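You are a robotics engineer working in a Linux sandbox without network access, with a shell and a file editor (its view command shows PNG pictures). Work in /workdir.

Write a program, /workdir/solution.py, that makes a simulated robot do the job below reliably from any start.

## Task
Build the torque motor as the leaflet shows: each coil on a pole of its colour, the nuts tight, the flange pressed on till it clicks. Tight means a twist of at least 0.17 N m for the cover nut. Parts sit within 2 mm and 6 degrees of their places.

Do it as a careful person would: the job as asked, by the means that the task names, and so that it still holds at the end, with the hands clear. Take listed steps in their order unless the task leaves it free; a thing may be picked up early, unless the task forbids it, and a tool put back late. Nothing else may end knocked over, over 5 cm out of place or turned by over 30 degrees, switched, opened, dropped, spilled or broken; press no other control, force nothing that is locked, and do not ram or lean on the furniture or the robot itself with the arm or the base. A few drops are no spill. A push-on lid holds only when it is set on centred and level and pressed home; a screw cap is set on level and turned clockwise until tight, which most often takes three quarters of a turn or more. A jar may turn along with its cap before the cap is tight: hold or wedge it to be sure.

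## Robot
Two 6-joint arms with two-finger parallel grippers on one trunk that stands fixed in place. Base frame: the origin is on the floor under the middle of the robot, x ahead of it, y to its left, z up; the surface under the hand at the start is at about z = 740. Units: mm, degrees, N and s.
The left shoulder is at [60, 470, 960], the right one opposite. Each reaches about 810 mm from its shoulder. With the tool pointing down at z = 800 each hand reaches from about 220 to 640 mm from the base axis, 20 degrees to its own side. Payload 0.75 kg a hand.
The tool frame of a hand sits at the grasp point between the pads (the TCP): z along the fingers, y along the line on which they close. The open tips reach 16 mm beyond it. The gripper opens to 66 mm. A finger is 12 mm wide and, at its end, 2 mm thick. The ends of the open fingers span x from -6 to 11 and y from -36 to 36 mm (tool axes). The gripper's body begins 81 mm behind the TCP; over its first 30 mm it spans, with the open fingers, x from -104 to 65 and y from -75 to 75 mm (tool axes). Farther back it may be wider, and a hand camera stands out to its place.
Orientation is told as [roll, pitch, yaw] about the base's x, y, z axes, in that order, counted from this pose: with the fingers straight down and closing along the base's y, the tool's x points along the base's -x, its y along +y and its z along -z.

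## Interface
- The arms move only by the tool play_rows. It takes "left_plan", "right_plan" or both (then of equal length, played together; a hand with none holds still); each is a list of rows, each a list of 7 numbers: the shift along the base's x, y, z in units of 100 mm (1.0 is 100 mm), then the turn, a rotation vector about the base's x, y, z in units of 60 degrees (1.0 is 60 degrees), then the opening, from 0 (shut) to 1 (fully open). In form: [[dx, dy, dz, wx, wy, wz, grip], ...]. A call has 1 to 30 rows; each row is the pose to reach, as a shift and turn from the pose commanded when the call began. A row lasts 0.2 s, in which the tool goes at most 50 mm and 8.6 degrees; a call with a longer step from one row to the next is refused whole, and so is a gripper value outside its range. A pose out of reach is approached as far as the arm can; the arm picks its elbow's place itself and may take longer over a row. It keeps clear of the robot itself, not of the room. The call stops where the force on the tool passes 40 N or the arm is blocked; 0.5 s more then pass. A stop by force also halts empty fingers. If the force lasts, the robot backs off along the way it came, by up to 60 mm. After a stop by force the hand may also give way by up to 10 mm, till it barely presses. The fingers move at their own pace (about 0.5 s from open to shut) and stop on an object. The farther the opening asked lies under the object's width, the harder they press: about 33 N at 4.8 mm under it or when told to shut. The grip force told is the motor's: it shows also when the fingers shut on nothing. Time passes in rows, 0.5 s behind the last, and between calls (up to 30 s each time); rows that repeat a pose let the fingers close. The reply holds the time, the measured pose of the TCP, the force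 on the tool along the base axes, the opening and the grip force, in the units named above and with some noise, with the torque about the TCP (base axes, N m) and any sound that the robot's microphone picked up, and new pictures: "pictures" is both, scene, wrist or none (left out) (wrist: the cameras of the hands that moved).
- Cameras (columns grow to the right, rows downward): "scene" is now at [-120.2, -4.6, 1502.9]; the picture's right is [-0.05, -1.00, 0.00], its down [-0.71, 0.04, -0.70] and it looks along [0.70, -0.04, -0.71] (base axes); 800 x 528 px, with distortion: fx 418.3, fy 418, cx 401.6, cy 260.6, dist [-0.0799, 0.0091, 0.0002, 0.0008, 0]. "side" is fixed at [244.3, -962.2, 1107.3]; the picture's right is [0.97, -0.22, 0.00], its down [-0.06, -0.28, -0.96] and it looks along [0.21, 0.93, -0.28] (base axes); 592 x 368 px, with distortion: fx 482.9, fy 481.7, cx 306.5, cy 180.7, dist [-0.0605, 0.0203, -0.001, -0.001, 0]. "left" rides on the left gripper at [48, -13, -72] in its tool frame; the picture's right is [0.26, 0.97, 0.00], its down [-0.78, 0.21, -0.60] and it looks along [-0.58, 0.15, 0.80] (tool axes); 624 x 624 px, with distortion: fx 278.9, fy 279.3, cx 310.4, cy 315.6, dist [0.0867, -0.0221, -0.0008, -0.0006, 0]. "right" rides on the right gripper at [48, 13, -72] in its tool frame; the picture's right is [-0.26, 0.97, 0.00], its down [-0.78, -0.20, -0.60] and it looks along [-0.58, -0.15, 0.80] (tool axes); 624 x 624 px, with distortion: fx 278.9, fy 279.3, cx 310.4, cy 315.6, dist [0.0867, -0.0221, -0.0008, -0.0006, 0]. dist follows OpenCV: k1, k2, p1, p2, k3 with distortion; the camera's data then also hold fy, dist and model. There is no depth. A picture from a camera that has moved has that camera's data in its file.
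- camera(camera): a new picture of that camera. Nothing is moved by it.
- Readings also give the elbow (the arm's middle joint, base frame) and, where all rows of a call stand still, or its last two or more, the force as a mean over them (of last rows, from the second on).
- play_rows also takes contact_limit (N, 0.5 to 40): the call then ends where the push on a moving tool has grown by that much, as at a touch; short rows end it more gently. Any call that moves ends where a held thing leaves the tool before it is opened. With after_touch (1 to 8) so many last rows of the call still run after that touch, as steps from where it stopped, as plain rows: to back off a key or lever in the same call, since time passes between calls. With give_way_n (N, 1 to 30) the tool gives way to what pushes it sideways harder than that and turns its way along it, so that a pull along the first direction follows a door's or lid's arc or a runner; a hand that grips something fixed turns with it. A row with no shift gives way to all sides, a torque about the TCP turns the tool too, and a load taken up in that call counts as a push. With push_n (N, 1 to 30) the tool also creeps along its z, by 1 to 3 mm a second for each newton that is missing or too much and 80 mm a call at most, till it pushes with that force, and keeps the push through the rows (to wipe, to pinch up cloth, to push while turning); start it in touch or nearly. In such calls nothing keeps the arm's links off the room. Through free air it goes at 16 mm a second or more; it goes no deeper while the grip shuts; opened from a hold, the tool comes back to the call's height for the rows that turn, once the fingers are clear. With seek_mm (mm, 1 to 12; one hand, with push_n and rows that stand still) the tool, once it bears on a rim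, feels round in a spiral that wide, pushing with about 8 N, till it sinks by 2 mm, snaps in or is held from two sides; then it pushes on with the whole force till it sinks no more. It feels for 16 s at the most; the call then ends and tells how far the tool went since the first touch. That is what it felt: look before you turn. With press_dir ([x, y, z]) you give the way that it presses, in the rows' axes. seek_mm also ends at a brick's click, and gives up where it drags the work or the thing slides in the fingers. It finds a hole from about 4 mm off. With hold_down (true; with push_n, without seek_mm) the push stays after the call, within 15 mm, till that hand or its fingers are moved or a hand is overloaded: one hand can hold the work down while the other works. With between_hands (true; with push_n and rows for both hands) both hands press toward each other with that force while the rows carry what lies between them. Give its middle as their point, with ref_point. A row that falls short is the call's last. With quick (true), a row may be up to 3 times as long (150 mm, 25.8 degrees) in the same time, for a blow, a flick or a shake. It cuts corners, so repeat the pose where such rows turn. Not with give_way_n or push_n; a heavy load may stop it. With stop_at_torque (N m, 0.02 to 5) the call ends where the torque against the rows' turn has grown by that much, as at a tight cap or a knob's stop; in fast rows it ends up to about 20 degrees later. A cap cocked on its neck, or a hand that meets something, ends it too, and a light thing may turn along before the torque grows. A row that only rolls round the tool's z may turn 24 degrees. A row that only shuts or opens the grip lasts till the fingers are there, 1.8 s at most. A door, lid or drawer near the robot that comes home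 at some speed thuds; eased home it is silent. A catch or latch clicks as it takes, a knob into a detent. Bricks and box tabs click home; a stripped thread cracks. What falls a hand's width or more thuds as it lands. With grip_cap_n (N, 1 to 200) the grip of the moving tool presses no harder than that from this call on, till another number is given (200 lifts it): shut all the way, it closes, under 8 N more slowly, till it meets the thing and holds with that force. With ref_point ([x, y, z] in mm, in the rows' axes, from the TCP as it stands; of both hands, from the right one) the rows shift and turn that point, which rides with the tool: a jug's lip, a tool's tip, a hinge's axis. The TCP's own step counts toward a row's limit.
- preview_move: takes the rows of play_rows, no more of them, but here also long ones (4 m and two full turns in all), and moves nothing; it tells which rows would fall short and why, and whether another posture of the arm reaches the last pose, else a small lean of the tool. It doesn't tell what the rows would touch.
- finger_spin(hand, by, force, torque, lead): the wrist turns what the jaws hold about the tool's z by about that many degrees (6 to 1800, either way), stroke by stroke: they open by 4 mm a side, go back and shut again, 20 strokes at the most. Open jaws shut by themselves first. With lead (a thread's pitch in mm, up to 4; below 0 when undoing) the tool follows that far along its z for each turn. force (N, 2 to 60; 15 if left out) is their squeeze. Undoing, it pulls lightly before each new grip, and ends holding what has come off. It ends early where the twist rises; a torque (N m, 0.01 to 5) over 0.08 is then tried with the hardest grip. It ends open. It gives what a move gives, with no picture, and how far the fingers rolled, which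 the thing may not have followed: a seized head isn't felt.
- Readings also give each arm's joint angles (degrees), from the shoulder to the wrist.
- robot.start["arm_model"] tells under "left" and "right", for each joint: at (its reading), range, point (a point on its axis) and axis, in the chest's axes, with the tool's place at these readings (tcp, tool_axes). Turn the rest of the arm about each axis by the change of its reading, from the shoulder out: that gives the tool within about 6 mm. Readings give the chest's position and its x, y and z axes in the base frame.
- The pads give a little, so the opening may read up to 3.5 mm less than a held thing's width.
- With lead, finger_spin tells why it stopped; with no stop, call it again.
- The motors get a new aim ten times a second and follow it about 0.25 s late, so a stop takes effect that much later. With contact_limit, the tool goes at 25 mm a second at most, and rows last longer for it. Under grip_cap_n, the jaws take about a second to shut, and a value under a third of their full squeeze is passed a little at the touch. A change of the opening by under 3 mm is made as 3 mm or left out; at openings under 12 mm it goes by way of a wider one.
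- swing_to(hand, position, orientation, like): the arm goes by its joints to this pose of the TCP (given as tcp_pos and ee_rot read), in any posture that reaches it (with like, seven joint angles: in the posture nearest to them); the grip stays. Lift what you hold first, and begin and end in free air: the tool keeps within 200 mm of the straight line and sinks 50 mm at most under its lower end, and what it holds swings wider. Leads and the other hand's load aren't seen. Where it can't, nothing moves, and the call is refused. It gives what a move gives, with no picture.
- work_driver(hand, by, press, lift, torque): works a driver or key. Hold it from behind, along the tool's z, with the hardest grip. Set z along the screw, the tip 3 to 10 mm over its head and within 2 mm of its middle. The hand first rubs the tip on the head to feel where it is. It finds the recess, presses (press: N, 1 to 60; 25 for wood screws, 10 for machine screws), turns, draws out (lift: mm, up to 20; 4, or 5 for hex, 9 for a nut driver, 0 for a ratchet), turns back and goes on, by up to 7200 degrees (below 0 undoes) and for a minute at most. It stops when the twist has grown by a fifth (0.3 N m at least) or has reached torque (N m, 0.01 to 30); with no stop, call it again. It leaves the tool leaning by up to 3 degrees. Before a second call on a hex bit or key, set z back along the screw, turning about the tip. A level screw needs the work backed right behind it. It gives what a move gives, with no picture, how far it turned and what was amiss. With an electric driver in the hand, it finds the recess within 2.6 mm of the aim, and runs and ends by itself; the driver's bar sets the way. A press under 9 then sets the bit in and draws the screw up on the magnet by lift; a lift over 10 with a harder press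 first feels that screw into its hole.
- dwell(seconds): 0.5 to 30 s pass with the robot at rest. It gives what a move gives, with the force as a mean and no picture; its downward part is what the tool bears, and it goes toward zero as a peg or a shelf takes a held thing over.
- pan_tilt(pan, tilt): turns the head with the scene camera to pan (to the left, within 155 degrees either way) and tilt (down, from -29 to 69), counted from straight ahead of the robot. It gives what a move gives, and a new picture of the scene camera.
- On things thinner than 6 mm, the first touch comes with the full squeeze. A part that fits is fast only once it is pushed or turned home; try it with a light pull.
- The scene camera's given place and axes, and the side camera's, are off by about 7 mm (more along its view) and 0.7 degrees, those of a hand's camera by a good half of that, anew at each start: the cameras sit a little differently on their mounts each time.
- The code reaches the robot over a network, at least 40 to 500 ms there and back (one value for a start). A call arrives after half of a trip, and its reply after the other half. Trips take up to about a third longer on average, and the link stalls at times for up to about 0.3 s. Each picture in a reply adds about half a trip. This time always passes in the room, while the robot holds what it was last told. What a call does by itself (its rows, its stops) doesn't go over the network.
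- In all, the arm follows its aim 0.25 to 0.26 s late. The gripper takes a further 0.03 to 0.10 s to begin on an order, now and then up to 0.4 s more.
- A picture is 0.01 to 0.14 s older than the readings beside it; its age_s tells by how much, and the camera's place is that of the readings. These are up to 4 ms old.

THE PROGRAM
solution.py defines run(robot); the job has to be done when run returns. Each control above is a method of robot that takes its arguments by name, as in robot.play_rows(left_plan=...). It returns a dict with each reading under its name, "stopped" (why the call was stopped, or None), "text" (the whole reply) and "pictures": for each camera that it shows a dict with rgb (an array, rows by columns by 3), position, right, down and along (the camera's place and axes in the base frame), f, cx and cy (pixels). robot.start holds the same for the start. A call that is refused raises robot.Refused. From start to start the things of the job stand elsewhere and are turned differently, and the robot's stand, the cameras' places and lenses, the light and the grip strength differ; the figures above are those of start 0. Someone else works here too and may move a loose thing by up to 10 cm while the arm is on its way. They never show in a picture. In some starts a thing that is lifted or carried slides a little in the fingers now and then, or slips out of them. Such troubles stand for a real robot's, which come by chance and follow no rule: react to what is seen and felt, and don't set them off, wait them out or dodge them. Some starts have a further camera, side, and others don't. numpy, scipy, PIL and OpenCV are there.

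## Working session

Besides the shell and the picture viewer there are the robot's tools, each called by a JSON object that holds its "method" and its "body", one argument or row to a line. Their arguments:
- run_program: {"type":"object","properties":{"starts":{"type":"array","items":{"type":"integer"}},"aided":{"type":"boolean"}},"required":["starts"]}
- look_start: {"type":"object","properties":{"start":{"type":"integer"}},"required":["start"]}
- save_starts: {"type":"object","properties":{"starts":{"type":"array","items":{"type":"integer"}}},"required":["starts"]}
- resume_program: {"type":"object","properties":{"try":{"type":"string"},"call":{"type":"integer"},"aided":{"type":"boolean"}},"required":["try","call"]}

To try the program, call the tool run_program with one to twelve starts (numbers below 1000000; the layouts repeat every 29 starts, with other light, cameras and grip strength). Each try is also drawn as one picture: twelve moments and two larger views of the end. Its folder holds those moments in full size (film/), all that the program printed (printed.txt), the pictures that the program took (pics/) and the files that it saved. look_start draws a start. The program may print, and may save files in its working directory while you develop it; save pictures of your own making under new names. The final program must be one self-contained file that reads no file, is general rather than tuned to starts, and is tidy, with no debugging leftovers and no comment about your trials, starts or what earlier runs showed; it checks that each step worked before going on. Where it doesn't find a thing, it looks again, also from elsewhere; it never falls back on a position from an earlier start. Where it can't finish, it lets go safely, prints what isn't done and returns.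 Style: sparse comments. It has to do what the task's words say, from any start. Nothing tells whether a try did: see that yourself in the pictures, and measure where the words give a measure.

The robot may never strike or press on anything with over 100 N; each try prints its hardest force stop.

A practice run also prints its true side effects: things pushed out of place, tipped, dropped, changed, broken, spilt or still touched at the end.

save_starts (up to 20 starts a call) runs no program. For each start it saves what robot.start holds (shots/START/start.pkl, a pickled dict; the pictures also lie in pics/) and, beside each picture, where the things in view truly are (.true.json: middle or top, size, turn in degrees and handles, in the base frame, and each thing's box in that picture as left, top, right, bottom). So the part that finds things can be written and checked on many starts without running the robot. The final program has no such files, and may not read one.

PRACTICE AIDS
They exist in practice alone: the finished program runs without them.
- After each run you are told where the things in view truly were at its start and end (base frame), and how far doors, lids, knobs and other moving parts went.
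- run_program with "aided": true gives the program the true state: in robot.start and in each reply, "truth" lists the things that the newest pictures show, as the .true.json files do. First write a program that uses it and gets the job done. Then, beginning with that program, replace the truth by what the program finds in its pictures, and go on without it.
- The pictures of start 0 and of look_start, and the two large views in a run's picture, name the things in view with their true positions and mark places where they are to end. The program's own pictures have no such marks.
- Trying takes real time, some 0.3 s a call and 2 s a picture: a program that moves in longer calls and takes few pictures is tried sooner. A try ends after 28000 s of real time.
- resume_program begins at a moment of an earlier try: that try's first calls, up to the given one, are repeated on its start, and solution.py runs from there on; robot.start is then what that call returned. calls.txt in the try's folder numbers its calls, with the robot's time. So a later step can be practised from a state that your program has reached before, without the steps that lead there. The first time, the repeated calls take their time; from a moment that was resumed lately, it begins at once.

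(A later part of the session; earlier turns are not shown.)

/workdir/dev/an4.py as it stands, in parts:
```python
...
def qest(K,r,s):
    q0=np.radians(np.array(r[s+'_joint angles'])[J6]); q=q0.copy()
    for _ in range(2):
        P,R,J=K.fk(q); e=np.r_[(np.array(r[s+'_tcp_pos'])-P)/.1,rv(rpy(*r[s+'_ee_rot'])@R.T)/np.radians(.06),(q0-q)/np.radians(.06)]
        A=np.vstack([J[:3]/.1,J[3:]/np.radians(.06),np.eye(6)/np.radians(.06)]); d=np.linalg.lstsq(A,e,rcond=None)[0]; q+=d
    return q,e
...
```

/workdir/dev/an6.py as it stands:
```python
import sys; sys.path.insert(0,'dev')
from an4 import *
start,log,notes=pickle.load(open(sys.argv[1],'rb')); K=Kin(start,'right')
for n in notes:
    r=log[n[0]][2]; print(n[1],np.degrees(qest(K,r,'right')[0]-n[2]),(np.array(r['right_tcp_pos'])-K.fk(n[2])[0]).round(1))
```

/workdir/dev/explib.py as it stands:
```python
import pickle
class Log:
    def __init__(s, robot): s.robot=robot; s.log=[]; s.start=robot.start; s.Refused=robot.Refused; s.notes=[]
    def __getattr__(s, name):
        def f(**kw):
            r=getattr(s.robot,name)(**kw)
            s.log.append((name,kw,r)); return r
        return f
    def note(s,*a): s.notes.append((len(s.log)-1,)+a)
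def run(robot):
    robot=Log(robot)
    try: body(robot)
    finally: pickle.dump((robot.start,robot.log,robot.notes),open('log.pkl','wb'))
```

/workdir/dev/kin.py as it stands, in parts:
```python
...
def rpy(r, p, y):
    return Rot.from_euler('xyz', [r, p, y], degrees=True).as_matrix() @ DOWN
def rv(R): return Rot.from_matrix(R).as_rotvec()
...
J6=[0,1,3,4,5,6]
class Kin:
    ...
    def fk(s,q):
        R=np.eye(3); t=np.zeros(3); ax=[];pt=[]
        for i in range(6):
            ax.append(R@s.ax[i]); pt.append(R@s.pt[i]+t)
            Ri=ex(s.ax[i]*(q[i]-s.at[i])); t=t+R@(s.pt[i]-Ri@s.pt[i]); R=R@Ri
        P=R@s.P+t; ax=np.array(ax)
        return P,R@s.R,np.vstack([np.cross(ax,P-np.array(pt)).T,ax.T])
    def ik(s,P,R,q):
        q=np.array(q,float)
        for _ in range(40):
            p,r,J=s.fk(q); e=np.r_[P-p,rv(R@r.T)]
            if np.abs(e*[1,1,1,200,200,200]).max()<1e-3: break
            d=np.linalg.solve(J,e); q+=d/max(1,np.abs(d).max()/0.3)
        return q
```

```bash
cd /workdir; python3 dev/an6.py runs/007_start0/log.pkl | awk 'NR<=22 || (NR>32 && NR<=46) || (NR>56 && NR<=70)'
```

```text
same [ 0.11  0.3   0.35 -0.2   0.12 -0.  ] [-2.3 -1.7 -4.2]
same [-0.16  0.14  0.95 -0.07 -0.45 -0.36] [-1.9 -3.8 -5.7]
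same [-0.06  0.11  0.83 -0.35 -0.23 -0.16] [-1.9 -3.9 -4.9]
same [-0.11  0.24  0.56 -0.4   0.05 -0.17] [-1.3 -4.1 -4.7]
same [-0.04  0.31  0.69 -0.41 -0.29 -0.08] [-1.4 -3.5 -5.9]
same [-0.1   0.36  0.57 -0.3  -0.12 -0.29] [-1.3 -3.6 -5.8]
same [-0.03  0.17  0.71 -0.31 -0.17 -0.2 ] [-1.9 -3.3 -4.9]
same [ 0.03  0.21  0.61 -0.4  -0.03 -0.1 ] [-2.  -3.2 -4.7]
j0 [-0.08  0.06  1.06 -0.42 -0.32  0.1 ] [-2.3 -4.8 -5.6]
j0 [-0.16  0.13  0.85 -0.31 -0.14 -0.2 ] [-1.8 -4.7 -5.2]
j0 [-0.02  0.03  1.05 -0.37 -0.44 -0.1 ] [-2.4 -3.9 -5.3]
j0 [-0.19  0.33  0.45 -0.08  0.16 -0.38] [-1.5 -3.8 -4.9]
j0 [-0.19  0.27  0.57  0.   -0.03 -0.28] [-1.5 -3.6 -5. ]
j0 [-0.    0.16  0.63 -0.15 -0.07 -0.19] [-2.3 -2.7 -4.4]
j0 [-0.08  0.02  0.95 -0.3  -0.23 -0.29] [-2.3 -4.2 -4.7]
j0 [-0.15  0.15  1.06 -0.3  -0.45 -0.16] [-1.9 -4.7 -6.3]
j0 [ 0.03 -0.19  1.11 -0.2  -0.43  0.03] [-3.  -3.2 -3.7]
j0 [-0.12  0.14  0.87 -0.2  -0.35 -0.08] [-1.8 -3.8 -5.3]
j0 [-0.16  0.04  0.77 -0.2  -0.01 -0.28] [-1.9 -4.4 -4. ]
j0 [-0.1   0.34  0.44 -0.32 -0.01 -0.21] [-1.  -3.4 -5. ]
j0 [-0.15  0.24  0.69 -0.22 -0.05 -0.3 ] [-1.7 -4.2 -5.3]
j0 [ 0.13  0.1   0.93 -0.38 -0.42  0.04] [-2.8 -2.6 -5.3]
j5 [ 0.01  0.11  0.76 -0.31 -0.03 -0.13] [-2.6 -3.6 -4.6]
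j5 [-0.03  0.11  0.85 -0.19 -0.19  0.08] [-2.6 -3.5 -5. ]
j5 [-0.27  0.25  0.74 -0.16 -0.31 -0.3 ] [-0.7 -4.3 -5.6]
j5 [-0.06 -0.17  1.24 -0.01 -0.44 -0.17] [-3.4 -3.8 -4.5]
j5 [ 0.    0.3   0.54 -0.31 -0.02 -0.13] [-1.9 -3.  -5.1]
j5 [ 0.05 -0.15  0.91 -0.31 -0.01 -0.06] [-3.2 -3.6 -3.1]
j5 [-0.1   0.02  0.78 -0.08 -0.14 -0.08] [-2.2 -3.4 -3.9]
j5 [-0.06  0.35  0.49 -0.2  -0.11 -0.03] [-1.4 -2.8 -5.3]
j5 [ 0.    0.5   0.32 -0.17  0.08  0.04] [-1.8 -2.3 -5.7]
j5 [ 0.03  0.14  0.77 -0.31 -0.35 -0.12] [-2.  -2.8 -4.9]
j5 [ 0.05  0.05  0.86 -0.31 -0.01  0.29] [-3.2 -3.6 -4.5]
j5 [-0.08  0.12  0.73 -0.21 -0.04 -0.14] [-2.2 -3.7 -4.5]
j5 [-0.1  -0.06  1.05 -0.22 -0.41  0.  ] [-2.2 -4.  -4.5]
j5 [-0.05 -0.24  1.35 -0.1  -0.42  0.05] [-3.7 -4.3 -4.4]
j4 [-0.02 -0.01  1.24 -0.19 -0.54  0.13] [-3.2 -3.9 -5.9]
j4 [-0.11  0.16  1.01 -0.09 -0.51 -0.18] [-2.3 -3.6 -6.2]
j4 [ 0.04  0.05  0.95 -0.2  -0.26  0.12] [-3.1 -3.2 -5. ]
j4 [-0.05  0.23  0.64 -0.2  -0.05 -0.18] [-2.1 -3.3 -5. ]
j4 [-0.03  0.18  0.86 -0.4  -0.33 -0.08] [-1.9 -3.7 -5.6]
j4 [-0.08  0.06  1.09 -0.21 -0.33 -0.29] [-2.8 -4.3 -5.7]
j4 [ 0.01  0.26  0.74 -0.19 -0.22  0.1 ] [-2.4 -2.9 -5.7]
j4 [-0.14  0.35  0.77 -0.08 -0.47 -0.25] [-1.5 -3.2 -6.6]
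j4 [-0.13  0.16  0.86  0.05 -0.33 -0.32] [-2.4 -3.3 -5.5]
j4 [ 0.01  0.38  0.56 -0.24 -0.08 -0.09] [-2.1 -2.8 -5.8]
j4 [-0.04  0.19  0.75 -0.19 -0.31 -0.28] [-1.9 -2.9 -5.1]
j4 [ 0.06  0.19  0.85 -0.31 -0.36 -0.11] [-2.5 -2.9 -5.6]
j4 [ 0.09  0.24  0.71 -0.19 -0.21  0.19] [-2.8 -2.3 -5.4]
j4 [-0.16  0.21  0.78 -0.1  -0.18 -0.21] [-1.9 -4.  -5.4]
```

```bash
cd /workdir; cat dev/kin.py dev/explib.py > solution.py; cat >> solution.py <<'E'
def body(robot):
    np.set_printoptions(precision=2,suppress=True,linewidth=200)
    s='right'; K=Kin(robot.start,s)
    for st,n in((.5,1),(1,1),(2,1),(4,1),(8,1),(.5,8),(1,4)):
        P=np.array([420,-150,930.]); R=rpy(0,0,40)
        r=robot.swing_to(hand=s,position=P.tolist(),orientation=[0,0,40])
        U=K.ik(P,R,np.radians(np.array(r[s+'_joint angles'])[J6]))
        def rows(L):
            nonlocal P,R
            out=[]
            for u in L:
                p,rr,_=K.fk(u); out.append([*map(float,(p-P)/100),*map(float,np.degrees(rv(rr@R.T))/60),1.0])
            r=robot.play_rows(right_plan=out,pictures='none'); P,R=p,rr; return r
        U=U+np.radians([0,3.5,0,0,3.5,0]); rows([U]); E=[]
        for k in range(12):
            L=[U+np.radians([0,1,0,0,1,0])*st/8.5*(i+1) for i in range(n)]; U=L[-1]; r=rows(L)
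            e=np.array(r['right_tcp_pos'])-P; E.append([e[0]*.75+e[1]*.66,-e[0]*.66+e[1]*.75,e[2]])
        print(st,n); print(np.array(E).T.round(1))
    def look(s,c,yaws,h):
        for yaw,pitch,dz in yaws:
            r=robot.swing_to(hand=s,position=[c[0],c[1],740+h+dz+18],orientation=[0,pitch,yaw])
            robot.dwell(seconds=.5); robot.camera(camera=s); robot.note('look',s,c)
        robot.swing_to(hand=s,position=[c[0],c[1],900],orientation=[0,0,0])
    robot.swing_to(hand='left',position=[330,330,900],orientation=[0,0,0])
    T=lambda n:[t['centre'] for t in robot.dwell(seconds=.5)['truth'] if t['name']==n]
    look('right',[336,-270],[(0,0,30),(30,0,0),(90,0,0),(-40,0,0),(30,-25,0),(30,20,0),(30,-40,10)],62)
    robot.swing_to(hand='right',position=[500,-330,900],orientation=[0,0,0]); c=[t['centre'] for t in robot.camera(camera='right')['truth'] if t['name']=='motor cover'][0]
    look('right',c,[(0,0,30),(30,0,0),(90,0,0),(-40,0,0),(10,-25,10),(10,15,0)],42)
    robot.swing_to(hand='right',position=[330,-330,950],orientation=[0,0,0])
    robot.swing_to(hand='left',position=[400,200,900],orientation=[0,0,0])
    tr=robot.camera(camera='left')['truth']
    for n,h in(('ball bearing',32),('cover nut',40),('red coil',45),('blue coil',45),('output flange',36)):
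        c=min([t['centre'] for t in tr if t['name']==n],key=lambda c:np.hypot(c[0]-60,c[1]-470)); print(n,c)
        look('left',c,[(-30,0,20),(-30,0,0),(-90,0,0),(-30,-25,0),(-30,20,0),(-30,-40,10)],h)
E
```

```text
(no output)
```

{"method": "run_program", "body": {
  "starts": [12],
  "aided": true
}}

```text
start 12: the program crashed; ended at 143 s after 139 calls; force stops 0; side effects: none; picture: runs/008_start12/film.png
truly, at the start (base frame, mm): motor stator middle [504.0, 20.0, 776.0], turned 77.0 degrees; red coil middle [373.0, 291.0, 752.0], turned 35.0 degrees; yellow coil middle [403.0, 171.0, 752.0], turned -104.0 degrees; blue coil middle [571.0, 246.0, 752.0], turned 156.0 degrees; red coil middle [550.0, 177.0, 752.0], turned 4.0 degrees; yellow coil middle [338.0, 202.0, 752.0], turned 44.0 degrees; blue coil middle [527.0, 384.0, 752.0], turned 177.0 degrees; ball bearing middle [345.0, 354.0, 745.0], turned -33.0 degrees; magnet rotor middle [348.0, -299.0, 761.0], turned 107.0 degrees; motor cover middle [637.0, -338.0, 750.0], turned 42.0 degrees; output flange middle [450.0, 275.0, 747.0], turned -112.0 degrees; cover nut middle [303.0, 6.0, 749.0], turned 7.0 degrees; cover nut middle [369.0, 50.0, 749.0], turned 77.0 degrees; cover nut middle [328.0, 108.0, 749.0], turned -177.0 degrees
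truly, at the end (base frame, mm): motor stator middle [504.0, 20.0, 776.0], turned 77.0 degrees; red coil middle [373.0, 291.0, 752.0], turned 35.0 degrees; yellow coil middle [403.0, 171.0, 752.0], turned -104.0 degrees; blue coil middle [571.0, 246.0, 752.0], turned 156.0 degrees; red coil middle [550.0, 177.0, 752.0], turned 4.0 degrees; yellow coil middle [338.0, 202.0, 752.0], turned 44.0 degrees; blue coil middle [527.0, 384.0, 752.0], turned 177.0 degrees; ball bearing middle [345.0, 354.0, 745.0], turned -33.0 degrees; magnet rotor middle [360.0, -271.0, 761.0], turned 106.0 degrees; motor cover middle [637.0, -338.0, 750.0], turned 42.0 degrees; output flange middle [450.0, 275.0, 747.0], turned -112.0 degrees; cover nut middle [303.0, 6.0, 749.0], turned 7.0 degrees; cover nut middle [369.0, 50.0, 749.0], turned 77.0 degrees; cover nut middle [328.0, 108.0, 749.0], turned -177.0 degrees; orange plug middle [480.0, -548.0, 747.0], turned 1.0 degrees; green plug middle [430.0, -518.0, 747.0], turned 1.0 degrees
0.5 1
[[-1.6 -2.6 -2.2 -2.  -1.6 -3.  -3.  -2.6 -2.3 -1.9 -1.3 -3.1]
 [ 0.1  0.1 -0.  -0.  -0.1 -0.1 -0.  -0.1 -0.1 -0.   0.  -0.2]
 [-3.2 -4.9 -4.4 -4.1 -3.8 -6.  -5.9 -5.5 -5.1 -4.9 -4.7 -6. ]]
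1 1
[[-1.4 -2.5 -1.9 -1.3 -1.9 -1.3 -2.7 -2.1 -1.3 -2.3 -1.8 -1.3]
 [-0.1 -0.3 -0.2 -0.2 -0.2 -0.2 -0.3 -0.3 -0.3 -0.3 -0.3 -0.2]
 [-3.9 -5.  -4.1 -3.4 -4.1 -3.6 -6.  -5.2 -4.6 -5.9 -5.2 -4.4]]
2 1
[[-0.6 -0.4 -0.2 -1.1 -1.7 -1.4 -1.1 -1.6 -2.6 -1.5 -1.9 -0.7]
 [-0.1  0.2  0.1 -0.1  0.1  0.1 -0.1 -0.  -0.1 -0.1  0.1 -0.1]
 [-3.3 -3.2 -3.2 -3.9 -4.4 -3.6 -2.9 -4.9 -5.5 -4.  -4.5 -3.6]]
4 1
[[-0.8 -2.  -0.7 -2.1 -1.2 -0.3 -1.  -1.8 -0.  -1.4 -1.1 -1.9]
 [ 0.3  0.2  0.  -0.  -0.   0.1  0.1 -0.   0.1 -0.   0.1  0. ]
 [-3.8 -4.9 -4.1 -5.  -4.4 -2.7 -4.1 -4.3 -2.6 -3.7 -2.4 -3.8]]
8 1
[[-0.1 -1.3 -1.8 -0.3 -2.8 -2.3 -1.4 -1.6 -2.1 -1.2 -1.4 -1.6]
 [ 0.4  0.5  0.5  0.8  0.5  0.7  0.6  0.4  0.3  0.1  0.   0.1]
 [-2.9 -5.  -5.4 -4.2 -5.9 -5.3 -4.9 -5.2 -4.  -3.6 -2.9 -3.3]]
0.5 8
[[-0.9 -2.3 -2.1 -2.7 -2.  -2.6 -0.9 -0.7 -0.3 -0.8 -2.4 -1.8]
 [ 0.6  0.6  0.4  0.4  0.4  0.4  0.3  0.3  0.3  0.4  0.1  0.3]
 [-3.3 -5.  -4.5 -5.1 -4.  -6.2 -3.5 -3.5 -3.1 -4.1 -4.8 -4.1]]
1 4
[[-1.1 -1.7 -2.1 -1.4 -1.9 -1.1 -1.3 -0.5 -2.7 -2.  -1.9 -1.9]
 [ 0.4  0.5  0.4  0.4  0.2  0.3  0.2  0.6  0.2  0.2  0.1  0.2]
 [-3.9 -3.7 -4.6 -4.1 -4.6 -3.9 -3.9 -3.2 -4.  -4.  -4.5 -5. ]]
Traceback (most recent call last):
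  File "solution.py", line 43, in run
    try: body(robot)
         ~~~~^^^^^^^
  File "solution.py", line 72, in body
    look('right',c,[(0,0,30),(30,0,0),(90,0,0),(-40,0,0),(10,-25,10),(10,15,0)],42)
    ~~~~^^^^^^^^^^^^^^^^^^^^^^^^^^^^^^^^^^^^^^^^^^^^^^^^^^^^^^^^^^^^^^^^^^^^^^^^^^^
  File "solution.py", line 65, in look
    r=robot.swing_to(hand=s,position=[c[0],c[1],740+h+dz+18],orientation=[0,pitch,yaw])
  File "solution.py", line 37, in f
    r=getattr(s.robot,name)(**kw)
Refused: it found no way there; nothing moved
```

```bash
cd /workdir; python3 - <<'E'
import sys; sys.path.insert(0,'dev')
from an4 import *
start,log,notes=pickle.load(open('runs/007_start0/log.pkl','rb')); K=Kin(start,'right')
D=np.array([np.degrees(qest(K,log[n[0]][2],'right')[0]-n[2]) for n in notes]); print(np.corrcoef(D.T)); print(D.std(0)); 
C=[]
for n in notes:
    r=log[n[0]][2]; p,R,_=K.fk(n[2]); C.append(np.r_[np.array(r['right_tcp_pos'])-p,np.degrees(rv(rpy(*r['right_ee_rot'])@R.T))])
C=np.array(C); print(np.corrcoef(C.T)); print(C.std(0))
start,log,notes=pickle.load(open('runs/008_start12/log.pkl','rb')); K=Kin(start,'right')
for a in(1,15):
    Q=np.degrees([qest(K,l[2],'right')[0] for l in log[a:a+13]]); print(np.diff(Q,axis=0)[:,[1,2,4]].T)
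E
```

```text
[[ 1.   -0.02 -0.04 -0.5   0.07  0.63]
 [-0.02  1.   -0.82 -0.06  0.47 -0.25]
 [-0.04 -0.82  1.    0.09 -0.83  0.21]
 [-0.5  -0.06  0.09  1.   -0.15 -0.35]
 [ 0.07  0.47 -0.83 -0.15  1.   -0.07]
 [ 0.63 -0.25  0.21 -0.35 -0.07  1.  ]]
[0.08 0.16 0.25 0.12 0.2  0.16]
[[ 1.    0.12 -0.08 -0.13  0.01  0.32]
 [ 0.12  1.    0.05 -0.01  0.01  0.18]
 [-0.08  0.05  1.    0.01 -0.03 -0.02]
 [-0.13 -0.01  0.01  1.    0.12 -0.21]
 [ 0.01  0.01 -0.03  0.12  1.   -0.19]
 [ 0.32  0.18 -0.02 -0.21 -0.19  1.  ]]
[0.65 0.65 0.76 0.12 0.1  0.13]
[[ 0.16  0.31  0.02  0.01  0.01  0.34  0.1   0.01  0.01  0.04 -0.02  0.25]
 [ 0.01 -0.05 -0.03  0.    0.01  0.01 -0.08 -0.01  0.   -0.02  0.08  0.  ]
 [ 0.23  0.35  0.03 -0.01 -0.05  0.34  0.14 -0.   -0.01 -0.03 -0.19  0.5 ]]
[[ 0.11  0.35  0.02 -0.    0.21  0.09  0.4   0.03  0.01  0.29  0.01  0.  ]
 [-0.   -0.12 -0.04  0.03  0.02 -0.06  0.06 -0.02  0.02  0.02  0.    0.01]
 [ 0.19  0.54  0.04 -0.1   0.24  0.07  0.31  0.02 -0.11  0.31 -0.01 -0.  ]]
```

```bash
cd /workdir; python3 - <<'E'
import sys; sys.path.insert(0,'dev')
from an4 import *
start,log,notes=pickle.load(open('runs/006_start0/log.pkl','rb')); K=Kin(start,'right')
for n,k,r in log[2:46]:
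    F=np.array(r.get('right_mean force',r['right_force'])); print(n[:5],len(k.get('right_plan',[])),'mean' if 'right_mean force' in r else '    ',np.array([F[0]*.75+F[1]*.66,-F[0]*.66+F[1]*.75,F[2]]),np.degrees(qest(K,r,'right')[0]))
E
```

```text
play_ 1      [-2.22 -0.71 -1.9 ] [41.72 33.52 83.82 -0.02 64.01  1.89]
dwell 0 mean [-1.67 -0.29 -1.87] [41.73 33.52 83.8  -0.02 64.07  1.9 ]
dwell 0 mean [-1.13 -0.2  -1.69] [41.74 33.5  83.79 -0.02 64.08  1.9 ]
dwell 0 mean [-0.85 -0.38 -1.33] [41.75 33.49 83.78 -0.01 64.08  1.9 ]
play_ 1 mean [-0.28  0.03 -1.1 ] [41.75 33.5  83.75 -0.01 64.12  1.9 ]
play_ 1 mean [-0.54 -0.03 -1.44] [41.75 33.5  83.75 -0.01 64.12  1.9 ]
play_ 1 mean [-0.34 -0.13 -1.05] [41.72 33.47 83.74 -0.03 64.14  1.89]
play_ 1 mean [-0.22 -0.5  -0.91] [41.72 33.46 83.74 -0.03 64.15  1.89]
play_ 1 mean [-0.16 -0.56 -1.07] [41.72 33.46 83.74 -0.03 64.15  1.89]
play_ 1 mean [ 0.26 -0.1  -0.99] [41.72 33.45 83.74 -0.03 64.16  1.89]
play_ 1 mean [-0.06 -0.17 -1.08] [41.72 33.45 83.73 -0.02 64.15  1.89]
play_ 1 mean [ 0.06 -0.2  -0.85] [41.72 33.47 83.7  -0.02 64.2   1.89]
play_ 10 mean [ 0.25 -0.17 -0.89] [41.72 33.46 83.7  -0.02 64.21  1.89]
play_ 10 mean [ 0.27 -0.22 -0.77] [41.73 33.43 83.72 -0.04 64.2   1.85]
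play_ 10 mean [ 0.39  0.03 -0.57] [41.75 33.43 83.71 -0.05 64.2   1.86]
play_ 10 mean [ 0.4   0.03 -0.56] [41.77 33.44 83.68 -0.04 64.19  1.87]
play_ 10 mean [ 0.71 -0.1  -0.64] [41.77 33.43 83.68 -0.04 64.2   1.87]
play_ 10 mean [ 0.45  0.09 -0.42] [41.77 33.43 83.68 -0.04 64.2   1.87]
play_ 1      [-4.12  0.3  -0.3 ] [41.78 33.43 83.67 -0.04 64.2   1.88]
play_ 1      [-3.26  0.07  0.2 ] [41.78 33.41 83.69 -0.04 64.17  1.88]
play_ 1      [2.52 0.44 0.9 ] [41.79 33.42 83.68 -0.04 64.17  1.88]
play_ 1      [2.81 0.32 0.4 ] [41.79 33.42 83.68 -0.04 64.17  1.88]
play_ 1      [8.34 0.25 2.  ] [41.78 33.43 83.69 -0.04 64.    1.88]
play_ 1      [7.35 0.19 0.6 ] [41.79 33.44 83.7  -0.04 64.    1.88]
play_ 1      [ 2.78 -0.32 -0.1 ] [41.79 33.43 83.75 -0.04 63.96  1.88]
play_ 1      [-4.04 -0.97 -1.  ] [41.8  33.43 83.76 -0.04 63.96  1.88]
play_ 1      [ 4.3  -0.86  0.2 ] [41.8  33.43 83.75 -0.04 63.96  1.89]
play_ 1      [4.17 0.05 1.6 ] [41.8  33.42 83.77 -0.04 63.97  1.89]
play_ 1      [ 4.21 -0.51  0.1 ] [41.86 33.42 83.86 -0.03 63.97  1.91]
play_ 1      [ 3.72 -0.61 -0.7 ] [41.89 33.42 83.88 -0.04 63.96  1.88]
play_ 1      [ 0.87 -0.37 -0.3 ] [42.03 33.42 83.89 -0.02 63.97  2.1 ]
play_ 1      [ 0.02 -0.28 -0.5 ] [42.21 33.43 83.89 -0.03 63.96  2.29]
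play_ 1      [ 2.71 -0.39  0.3 ] [42.21 33.43 83.89 -0.03 63.96  2.29]
play_ 1      [-0.15 -0.93 -0.9 ] [42.38 33.38 83.93 -0.02 63.94  2.42]
play_ 1      [ 1.19 -0.92 -0.8 ] [42.57 33.41 83.91 -0.02 63.97  2.61]
play_ 1      [ 1.65 -1.45  0.6 ] [42.59 33.4  83.94 -0.03 63.92  2.58]
play_ 1      [-3.4   0.07 -0.3 ] [42.78 33.43 83.93 -0.04 63.9   2.77]
play_ 1      [-10.39  -0.17  -0.5 ] [42.95 33.41 83.9  -0.02 63.91  2.91]
play_ 1      [-0.71 -0.04 -0.4 ] [42.98 33.42 83.9  -0.03 63.91  2.97]
play_ 1      [ 0.49 -0.96  1.  ] [43.18 33.42 83.89 -0.03 63.91  3.17]
play_ 1      [-0.78  0.02 -1.2 ] [43.36 33.44 83.89 -0.01 63.89  3.31]
play_ 1      [-6.86 -1.29 -1.4 ] [43.43 33.39 83.92 -0.01 63.93  3.4 ]
play_ 5 mean [-5.54 -0.86 -1.  ] [43.54 33.46 83.8  -0.02 63.98  3.5 ]
play_ 5 mean [-6.85 -0.84 -1.18] [43.65 33.44 83.76 -0.04 63.99  3.66]
```

```bash
cd /workdir
mkdir -p dev/src; cat > dev/src/10_arm.py <<'E'
"""Builds the torque motor: coils, bearing, rotor, cover, nuts and flange, in the leaflet's order."""
import itertools

import cv2
import numpy as np
from scipy.spatial.transform import Rotation

rad, deg, norm = np.radians, np.degrees, np.linalg.norm
EYE = np.eye(3)
UP = EYE[2]
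DOWN = np.diag([-1.0, 1.0, -1.0])
TABLE = 740.0


class Trouble(Exception):
    """A step did not work out."""


def turn(v):
    return cv2.Rodrigues(np.array(v, float))[0]


def rotvec(R):
    return Rotation.from_matrix(R).as_rotvec()


def wrap(a, period=2 * np.pi):
    return (a + period / 2) % period - period / 2


def bearing_of(v):
    return np.arctan2(v[1], v[0])


def polar(r, a, z=0.0):
    return np.array([r * np.cos(a), r * np.sin(a), z])


def attitude(heading, lean=0.0):
    """Tool axes with the hand camera facing `heading` and the fingers leaning that way."""
    return turn(UP * heading) @ turn([0, -lean, 0]) @ DOWN


def upright(axis):
    """The smallest turn that takes the vertical to `axis`."""
    v = np.cross(UP, axis)
    return turn(v / (norm(v) + 1e-12) * np.arctan2(norm(v), axis[2]))


# ---------------------------------------------------------------- arms

JOINTS = [0, 1, 3, 4, 5, 6]
FRICTION = rad([0.11, 1.18, 0.3, 0.08, 0.12, 0.15])
SCATTER = rad([0.08, 0.16, 0.25, 0.12, 0.2, 0.16])
SUBSETS = [np.array(s) for n in range(1, 7) for s in map(list, itertools.combinations(range(6), n))]
FULL_OPEN = 66.0


class Arm:
    """One arm, steered joint by joint so that friction, sag and encoder offsets are made up for."""

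    def __init__(self, link, side):
        self.link, self.side = link, side
        model = link.reading['arm_model'][side]
        chest = np.array(link.reading['chest position'])
        self.zero = rad(np.array(model['at'])[JOINTS])
        self.limits = rad(np.array(model['range'])[JOINTS])
        self.points = np.array(model['point'])[JOINTS] + chest
        self.axes = np.array(model['axis'])[JOINTS]
        self.axes /= norm(self.axes, axis=1)[:, None]
        self.home = (np.array(model['tcp']) + chest, Rotation.from_matrix(np.array(model['tool_axes']).T).as_matrix())
        self.shoulder = self.points[1]
        self.offsets = np.zeros(6)
        self.sag = np.zeros(6)
        self.grip = 1.0
        self.update()
        self.aim = self.q.copy()

    def forward(self, q):
        R, t, axes, points = EYE, np.zeros(3), [], []
        for a, p, angle in zip(self.axes, self.points, q - self.zero):
            axes.append(R @ a)
            points.append(R @ p + t)
            step = turn(a * angle)
            t, R = t + R @ (p - step @ p), R @ step
        P = R @ self.home[0] + t
        return P, R @ self.home[1], np.vstack([np.cross(axes, P - np.array(points)).T, np.array(axes).T])

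    def inverse(self, P, R, q):
        """Joint readings at which the tool is truly at (P, R), or None."""
        q = q + self.offsets
        for _ in range(30):
            p, r, J = self.forward(q)
            e = np.r_[P - p, rotvec(R @ r.T)]
            if norm(e[:3]) < 0.01 and norm(e[3:]) < 1e-4:
                q = q - self.offsets
                inside = (q > self.limits[:, 0] + rad([3, 3, 14, 3, 3, 3])) & (q < self.limits[:, 1] - rad(3))
                return q if inside.all() else None
            d = np.linalg.lstsq(J, e, rcond=None)[0]
            q = q + d / max(1.0, np.abs(d).max() / 0.4)
        return None

    def update(self):
        r, side = self.link.reading, self.side
        told = rad(np.array(r[side + '_joint angles'])[JOINTS])
        P, R, J = self.forward(told)
        seen = Rotation.from_euler('xyz', r[side + '_ee_rot'], degrees=True).as_matrix() @ DOWN
        e = np.r_[(r[side + '_tcp_pos'] - P) / 100, rotvec(seen @ R.T), np.zeros(6)]
        self.q = told + np.linalg.lstsq(np.vstack([J[:3] / 100, J[3:], np.eye(6)]), e, rcond=None)[0]
        self.P, self.R, self.J = self.forward(self.q + self.offsets)
        self.opening = r[side + '_opening']

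    @property
    def heading(self):
        return bearing_of(np.cross(self.R[:, 1], UP))

    def outward(self, P):
        return bearing_of(P[:2] - self.shoulder[:2])

    def stretch(self, P, R):
        return norm(P - 200 * R[:, 2] - self.shoulder)

    def droop(self, q):
        lever = -self.forward(q)[2][2]
        return self.sag + rad([0, 0.0031, 0.001, 0, 0, 0]) * lever

    def resync(self):
        """Gives an absolute aim, as the aim is not known after a stop or a built-in skill."""
        self.swing(self.q)

    def swing(self, q):
        aim = q - self.droop(q)
        P, R, _ = self.forward(aim)
        like = np.insert(deg(aim), 2, 0.0)
        angles = Rotation.from_matrix(R @ DOWN).as_euler('xyz', degrees=True)
        self.link.call('swing_to', hand=self.side, position=P.tolist(), orientation=angles.tolist(), like=like.tolist())
        self.aim = aim

    def play(self, aims, opening=None, **options):
        """Plays joint aims as rows. Returns why it stopped early, or None."""
        if opening is not None:
            self.grip = float(np.clip(opening / FULL_OPEN, 0, 1))
        steps, last = [], self.aim
        for aim in aims:
            a, b = self.forward(last), self.forward(aim)
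            n = int(max(norm(b[0] - a[0]) / 44, deg(norm(rotvec(b[1] @ a[1].T))) / 7.6)) + 1
            steps += [last + (aim - last) * (k + 1) / n for k in range(n)]
            last = aim
        for i in range(0, len(steps), 30):
            P0, R0, _ = self.forward(self.aim)
            poses = [self.forward(s) for s in steps[i:i + 30]]
            rows = [[*((P - P0) / 100).tolist(), *(deg(rotvec(R @ R0.T)) / 60).tolist(), self.grip] for P, R, _ in poses]
            stopped = self.link.call('play_rows', **{self.side + '_plan': rows}, pictures='none', **options)['stopped']
            self.aim = steps[i:i + 30][-1]
            if stopped:
                return stopped
        return None

    def follow(self, path, learn=True, lead=None, **options):
        """Runs through joint targets, each joint aimed ahead by its friction."""
        start, last, way, aims = self.q.copy(), self.q, np.zeros(6), []
        for q in path:
            way = np.where(np.abs(q - last) > rad(0.02), np.sign(q - last), 0) if lead is None else lead
            aims.append(q - self.droop(q) + way * FRICTION)
            last = q
        stopped = self.play(aims, **options)
        if learn and not stopped:
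            miss = np.clip(self.q - last, -rad(1.5), rad(1.5))
            stuck = np.abs(self.q - start) < rad(0.04)
            self.sag += miss * np.where(way == 0, 0.1, np.where(stuck, 0.15, 0.35))
        return stopped

    def line(self, waypoints, speed=30.0):
        """Joint targets along straight lines through true poses, `speed` mm a row."""
        path, q, P0, R0 = [], self.q, self.P, self.R
        for P, R in waypoints:
            w = rotvec(R @ R0.T)
            spin = wrap(bearing_of(np.cross(R[:, 1], UP)) - self.outward(P)) \
                - wrap(bearing_of(np.cross(R0[:, 1], UP)) - self.outward(P0)) + wrap(self.outward(P) - self.outward(P0))
            rest = rotvec(turn(-UP * spin) @ R @ R0.T)
            n = int(max(norm(P - P0) / speed, deg(max(abs(spin), norm(w))) / 7)) + 1
            for f in np.arange(1, n + 1) / n:
                q = self.inverse(P0 + (P - P0) * f, turn(UP * spin * f) @ turn(rest * f) @ R0, q)
                if q is None:
                    raise Trouble(f'the {self.side} arm cannot reach {np.round(P)}')
                path.append(q)
            P0, R0 = P, R
        return path

    def go(self, *waypoints, speed=30.0, **options):
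        path = self.line(waypoints, speed)
        before = path[-2] if len(path) > 1 else self.q
        if norm(self.forward(path[-1])[0] - self.forward(before)[0]) > 12:
            path.insert(-1, 0.75 * path[-1] + 0.25 * before)
        return self.follow(path, **options)

    def rest(self, **options):
        """Aims at the middle of each joint's friction band, where nothing creeps."""
        return self.play([self.q - self.droop(self.q)], **options)

    def settle(self, P, R, tip=(0, 0, 0), side=0.3, height=1.0, tilt=0.6, spin=2.0, tries=16):
        """Nudges as few joints as needed until the tool point `tip` is where it is in the pose (P, R)."""
        weights = 1 / np.array([side, side, height, rad(tilt), rad(tilt), rad(spin)])
        for attempt in range(tries + 1):
            lever = self.R @ tip
            e = weights * np.r_[P + R @ tip - self.P - lever, rotvec(R @ self.R.T)]
            if max(norm(e[:2]), abs(e[2]), norm(e[3:5]), abs(e[5])) < 1 + max(0, attempt - tries / 2) / tries * 2:
                return True
            if attempt == tries:
                return False
            J = np.vstack([self.J[:3] + np.cross(self.J[3:].T, lever).T, self.J[3:]]) * weights[:, None]
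            options = []
            for s in SUBSETS:
                d = np.linalg.solve(J[:, s].T @ J[:, s], J[:, s].T @ e)
                risk = np.minimum((J[:, s] ** 2).sum(0) * SCATTER[s] ** 2, 2.0).sum()
                options.append((norm(e - J[:, s] @ d) ** 2 + 0.15 * risk, s, d))
            _, s, d = min(options, key=lambda o: o[0])
            step = np.zeros(6)
            step[s] = d
            if self.follow([self.q + step], lead=np.sign(step)):
                return False
E
cat > dev/explib2.py <<'E'

import pickle, time
np.set_printoptions(precision=2,suppress=True,linewidth=200)
class Link:
    def __init__(self, robot):
        self.robot=robot; self.reading=dict(robot.start); self.arms=[]; self.log=[]; self.notes=[]
    def call(self,name,**kw):
        r=getattr(self.robot,name)(**kw); self.log.append((name,kw,r))
        self.reading.update({k:v for k,v in r.items() if k!='truth' or v})
        if 'left_tcp_pos' in r:
            for a in self.arms: a.update()
        return r
    def note(s,*a): s.notes.append((len(s.log)-1,)+a)
def run(robot):
    link=Link(robot); L,R=Arm(link,'left'),Arm(link,'right'); link.arms=[L,R]
    try: body(link,L,R)
    finally: pickle.dump((robot.start,link.log,link.notes),open('log.pkl','wb'))
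E
cat dev/src/10_arm.py dev/explib2.py > solution.py; cat >> solution.py <<'E'
def body(link,L,R):
    for A in(L,R):
        q=A.q.copy(); A.resync(); print('resync',deg(A.q-q))
    def show(A,P,Rr,tag): print(tag,'err',A.P-P,deg(rotvec(A.R@Rr.T)),'sag',deg(A.sag))
    def truth(A,n):
        tr=link.call('camera',camera=A.side)['truth']
        return np.array(min([t['centre'] for t in tr if t['name']==n],key=lambda c:norm(np.array(c)[:2]-A.shoulder[:2])))
    def look(A,n,views,h):
        c=np.array(min([t['centre'] for t in link.robot.start['truth'] if t['name']==n],key=lambda c:norm(np.array(c)[:2]-A.shoulder[:2])))
        o=A.outward(c); A.go((A.P*[1,1,0]+[0,0,880],A.R),(np.r_[c[:2],860]-polar(20,o),attitude(o))); c=truth(A,n)
        for yaw,lean,dz in views:
            P=np.r_[c[:2],740+h+dz]; Rr=attitude(o+rad(yaw),rad(lean))
            try: A.go((P,Rr))
            except Trouble as e: print(e); continue
            show(A,P,Rr,'go'); k=len(link.log); ok=A.settle(P,Rr); show(A,P,Rr,f'settle {ok} {len(link.log)-k}'); A.rest(); show(A,P,Rr,'rest')
            link.call('camera',camera=A.side); link.note('look',A.side,n,c)
    L.go((np.array([330,330,900.]),attitude(0)))
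    look(R,'magnet rotor',[(0,0,30),(0,0,0),(60,0,0),(-60,0,0),(0,25,0),(0,-20,0),(0,40,10)],68)
    look(R,'motor cover',[(0,0,30),(0,0,0),(60,0,0),(-60,0,0),(0,25,10),(0,40,20),(0,10,0)],45)
    R.go((R.P*[1,1,0]+[0,0,900],R.R),(np.array([330,-330,950.]),attitude(0)))
    for n,h in(('ball bearing',35),('cover nut',43),('red coil',48),('blue coil',48),('yellow coil',48),('output flange',40)):
        look(L,n,[(0,0,20),(0,0,0),(60,0,0),(0,25,0),(0,-20,0),(0,40,10)],h)
E
```

```text
(no output)
```

{"method": "run_program", "body": {
  "starts": [12],
  "aided": true
}}

```text
start 12: the program crashed; ended at 223 s after 255 calls; force stops 0; side effects: none; picture: runs/009_start12/film.png
truly, at the start (base frame, mm): motor stator middle [504.0, 20.0, 776.0], turned 77.0 degrees; red coil middle [373.0, 291.0, 752.0], turned 35.0 degrees; yellow coil middle [403.0, 171.0, 752.0], turned -104.0 degrees; blue coil middle [571.0, 246.0, 752.0], turned 156.0 degrees; red coil middle [550.0, 177.0, 752.0], turned 4.0 degrees; yellow coil middle [338.0, 202.0, 752.0], turned 44.0 degrees; blue coil middle [527.0, 384.0, 752.0], turned 177.0 degrees; ball bearing middle [345.0, 354.0, 745.0], turned -33.0 degrees; magnet rotor middle [348.0, -299.0, 761.0], turned 107.0 degrees; motor cover middle [637.0, -338.0, 750.0], turned 42.0 degrees; output flange middle [450.0, 275.0, 747.0], turned -112.0 degrees; cover nut middle [303.0, 6.0, 749.0], turned 7.0 degrees; cover nut middle [369.0, 50.0, 749.0], turned 77.0 degrees; cover nut middle [328.0, 108.0, 749.0], turned -177.0 degrees
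truly, at the end (base frame, mm): motor stator middle [504.0, 20.0, 776.0], turned 77.0 degrees; red coil middle [373.0, 291.0, 752.0], turned 35.0 degrees; yellow coil middle [403.0, 171.0, 752.0], turned -104.0 degrees; blue coil middle [571.0, 246.0, 752.0], turned 156.0 degrees; red coil middle [550.0, 177.0, 752.0], turned 4.0 degrees; yellow coil middle [338.0, 202.0, 752.0], turned 44.0 degrees; blue coil middle [527.0, 384.0, 752.0], turned 177.0 degrees; ball bearing middle [345.0, 354.0, 745.0], turned -33.0 degrees; magnet rotor middle [348.0, -299.0, 761.0], turned 107.0 degrees; motor cover middle [637.0, -338.0, 750.0], turned 42.0 degrees; output flange middle [450.0, 275.0, 747.0], turned -112.0 degrees; cover nut middle [303.0, 6.0, 749.0], turned 7.0 degrees; cover nut middle [369.0, 50.0, 749.0], turned 77.0 degrees; cover nut middle [328.0, 108.0, 749.0], turned -177.0 degrees; green plug middle [430.0, -518.0, 747.0], turned 1.0 degrees; orange plug middle [480.0, -548.0, 747.0], turned 1.0 degrees
0.   -0.03  0.19] [0.05 0.01 0.24] sag [ 0.03 -0.28  0.08 -0.1   0.05  0.01]
go err [-2.4   1.19 -1.16] [0.29 0.57 0.04] sag [ 0.04  0.14  0.08 -0.01 -0.02  0.02]
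settle True 14 err [ 0.07  0.39 -0.12] [0.39 0.03 0.32] sag [ 0.05  0.07  0.01 -0.03 -0.03  0.14]
rest err [ 0.29  0.39 -0.13] [ 0.37 -0.05  0.3 ] sag [ 0.05  0.07  0.01 -0.03 -0.03  0.14]
go err [-1.96  0.24 -0.15] [ 0.17  0.29 -0.08] sag [ 0.07  0.04  0.06 -0.06  0.05  0.19]
settle True 10 err [-0.08  0.06  0.25] [-0.05  0.01  0.14] sag [ 0.06  0.04  0.03  0.02 -0.04 -0.09]
rest err [-0.08 -0.03  0.25] [-0.06  0.01  0.13] sag [ 0.06  0.04  0.03  0.02 -0.04 -0.09]
go err [0.02 0.01 0.4 ] [ 0.17 -0.1   0.  ] sag [ 0.07  0.04  0.03 -0.02 -0.04  0.06]
settle True 0 err [0.02 0.01 0.4 ] [ 0.17 -0.1   0.  ] sag [ 0.07  0.04  0.03 -0.02 -0.04  0.06]
rest err [0.02 0.01 0.4 ] [ 0.17 -0.1   0.  ] sag [ 0.07  0.04  0.03 -0.02 -0.04  0.06]
the left arm cannot reach [345. 354. 775.]
go err [-0.8  -0.13 -0.7 ] [0.03 0.32 0.54] sag [0.04 0.11 0.01 0.08 0.03 0.15]
settle True 13 err [0.31 0.11 1.18] [-0.05 -0.18 -0.1 ] sag [0.05 0.06 0.1  0.05 0.02 0.04]
rest err [0.52 0.19 1.38] [-0.03 -0.31 -0.09] sag [0.05 0.06 0.1  0.05 0.02 0.04]
go err [ 1.28  0.34 -0.59] [0.36 0.21 0.35] sag [ 0.07  0.07 -0.04  0.16  0.24 -0.2 ]
settle True 6 err [-0.21  0.11 -0.23] [-0.06  0.07  0.24] sag [ 0.06  0.07 -0.03 -0.13  0.18  0.17]
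rest err [-0.39  0.29 -0.25] [-0.05  0.08  0.25] sag [ 0.06  0.07 -0.03 -0.13  0.18  0.17]
Traceback (most recent call last):
  File "solution.py", line 237, in run
    try: body(link,L,R)
         ~~~~^^^^^^^^^^
  File "solution.py", line 260, in body
    look(L,n,[(0,0,20),(0,0,0),(60,0,0),(0,25,0),(0,-20,0),(0,40,10)],h)
    ~~~~^^^^^^^^^^^^^^^^^^^^^^^^^^^^^^^^^^^^^^^^^^^^^^^^^^^^^^^^^^^^^^^^
  File "solution.py", line 248, in look
    o=A.outward(c); A.go((A.P*[1,1,0]+[0,0,880],A.R),(np.r_[c[:2],860]-polar(20,o),attitude(o))); c=truth(A,n)
                    ~~~~^^^^^^^^^^^^^^^^^^^^^^^^^^^^^^^^^^^^^^^^^^^^^^^^^^^^^^^^^^^^^^^^^^^^^^^^
  File "solution.py", line 191, in go
    path = self.line(waypoints, speed)
  File "solution.py", line 185, in line
    raise Trouble(f'the {self.side} arm cannot reach {np.round(P)}')
<run_path>.Trouble: the left arm cannot reach [316. 124. 860.]
```

```bash
cd /workdir; head -26 runs/009_start12/printed.txt | cut -c1-130; grep settle runs/009_start12/printed.txt | awk '{printf "%s%s ",substr($2,1,1),$3}'
```

```text
resync [ 0.03  0.01 -0.04 -0.04 -0.05 -0.03]
resync [-0.   -0.01  0.01 -0.   -0.05 -0.  ]
go err [-1.86 -1.   -2.72] [-0.27  0.46  0.06] sag [ 0.07 -0.08  0.2   0.01 -0.19  0.07]
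settle True 14 err [-0.4   0.18 -0.7 ] [-0.2   0.2  -0.21] sag [ 0.01 -0.12  0.1   0.02 -0.09 -0.08]
rest err [-0.81 -0.43 -2.47] [-0.45  0.45 -0.22] sag [ 0.01 -0.12  0.1   0.02 -0.09 -0.08]
go err [-1.72 -0.8  -2.16] [-0.29  0.4  -0.13] sag [ 0.02 -0.02  0.13 -0.01 -0.06  0.01]
settle True 14 err [-0.02  0.06  0.32] [-0.09 -0.21 -0.12] sag [ 0.05 -0.13  0.07  0.01 -0.03  0.12]
rest err [-0.31 -0.22  0.01] [-0.16 -0.1  -0.23] sag [ 0.05 -0.13  0.07  0.01 -0.03  0.12]
go err [1.11 1.34 1.39] [ 0.02 -0.14 -0.01] sag [ 0.06 -0.13 -0.04  0.01  0.06  0.19]
settle True 9 err [0.09 0.17 0.48] [-0.04 -0.25  0.05] sag [ 0.06 -0.14 -0.05 -0.06  0.03  0.1 ]
rest err [0.19 0.15 0.49] [-0.07 -0.27  0.07] sag [ 0.06 -0.14 -0.05 -0.06  0.03  0.1 ]
go err [-0.4   0.68  0.63] [0.02 0.01 0.27] sag [ 0.07 -0.15 -0.05 -0.06  0.07  0.04]
settle True 4 err [-0.1   0.17  0.63] [0.04 0.02 0.11] sag [ 0.06 -0.15 -0.05  0.14  0.07 -0.23]
rest err [-0.09 -0.1   0.71] [0.02 0.02 0.1 ] sag [ 0.06 -0.15 -0.05  0.14  0.07 -0.23]
go err [0.82 0.2  3.1 ] [-0.1  -0.5   0.02] sag [ 0.13 -0.36 -0.04 -0.39  0.14  0.29]
settle False 16 err [0.92 0.01 2.07] [ 0.12 -0.54 -0.7 ] sag [ 0.13 -0.41 -0.   -0.38  0.14  0.63]
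rest err [ 1.3  -0.08  2.59] [ 0.   -0.72 -0.52] sag [ 0.13 -0.41 -0.   -0.38  0.14  0.63]
go err [-2.13 -1.04 -4.49] [0.45 0.35 0.18] sag [ 0.11 -0.3   0.22 -0.23 -0.16  0.37]
settle True 9 err [-0.1  -0.13  0.41] [-0.02  0.2  -0.25] sag [ 0.07 -0.2   0.18 -0.05 -0.08 -0.04]
rest err [ 0.09 -0.03  0.37] [-0.01  0.19 -0.25] sag [ 0.07 -0.2   0.18 -0.05 -0.08 -0.04]
go err [ 0.88  0.2  -1.54] [-0.41  0.61 -0.04] sag [ 0.07 -0.1  -0.02 -0.03  0.28 -0.05]
settle False 16 err [1.3  0.1  1.72] [ 0.18 -0.44  0.01] sag [-0.04 -0.24 -0.06 -0.02 -0.01 -0.22]
rest err [1.32 0.48 1.92] [ 0.2  -0.54  0.08] sag [-0.04 -0.24 -0.06 -0.02 -0.01 -0.22]
go err [-2.01  0.01 -0.91] [-0.16  0.24 -0.03] sag [ 0.01 -0.29  0.29 -0.03 -0.16 -0.06]
settle True 8 err [ 0.08  0.19 -0.  ] [-0.01  0.06  0.08] sag [ 0.05 -0.1  -0.19 -0.02 -0.06 -0.08]
rest err [-1.25 -0.   -3.29] [0.01 0.37 0.07] sag [ 0.05 -0.1  -0.19 -0.02 -0.06 -0.08]
T14 T14 T9 T4 F16 T9 F16 T8 T0 T12 T15 T9 T12 T7 T14 T10 T0 T13 T6 
```

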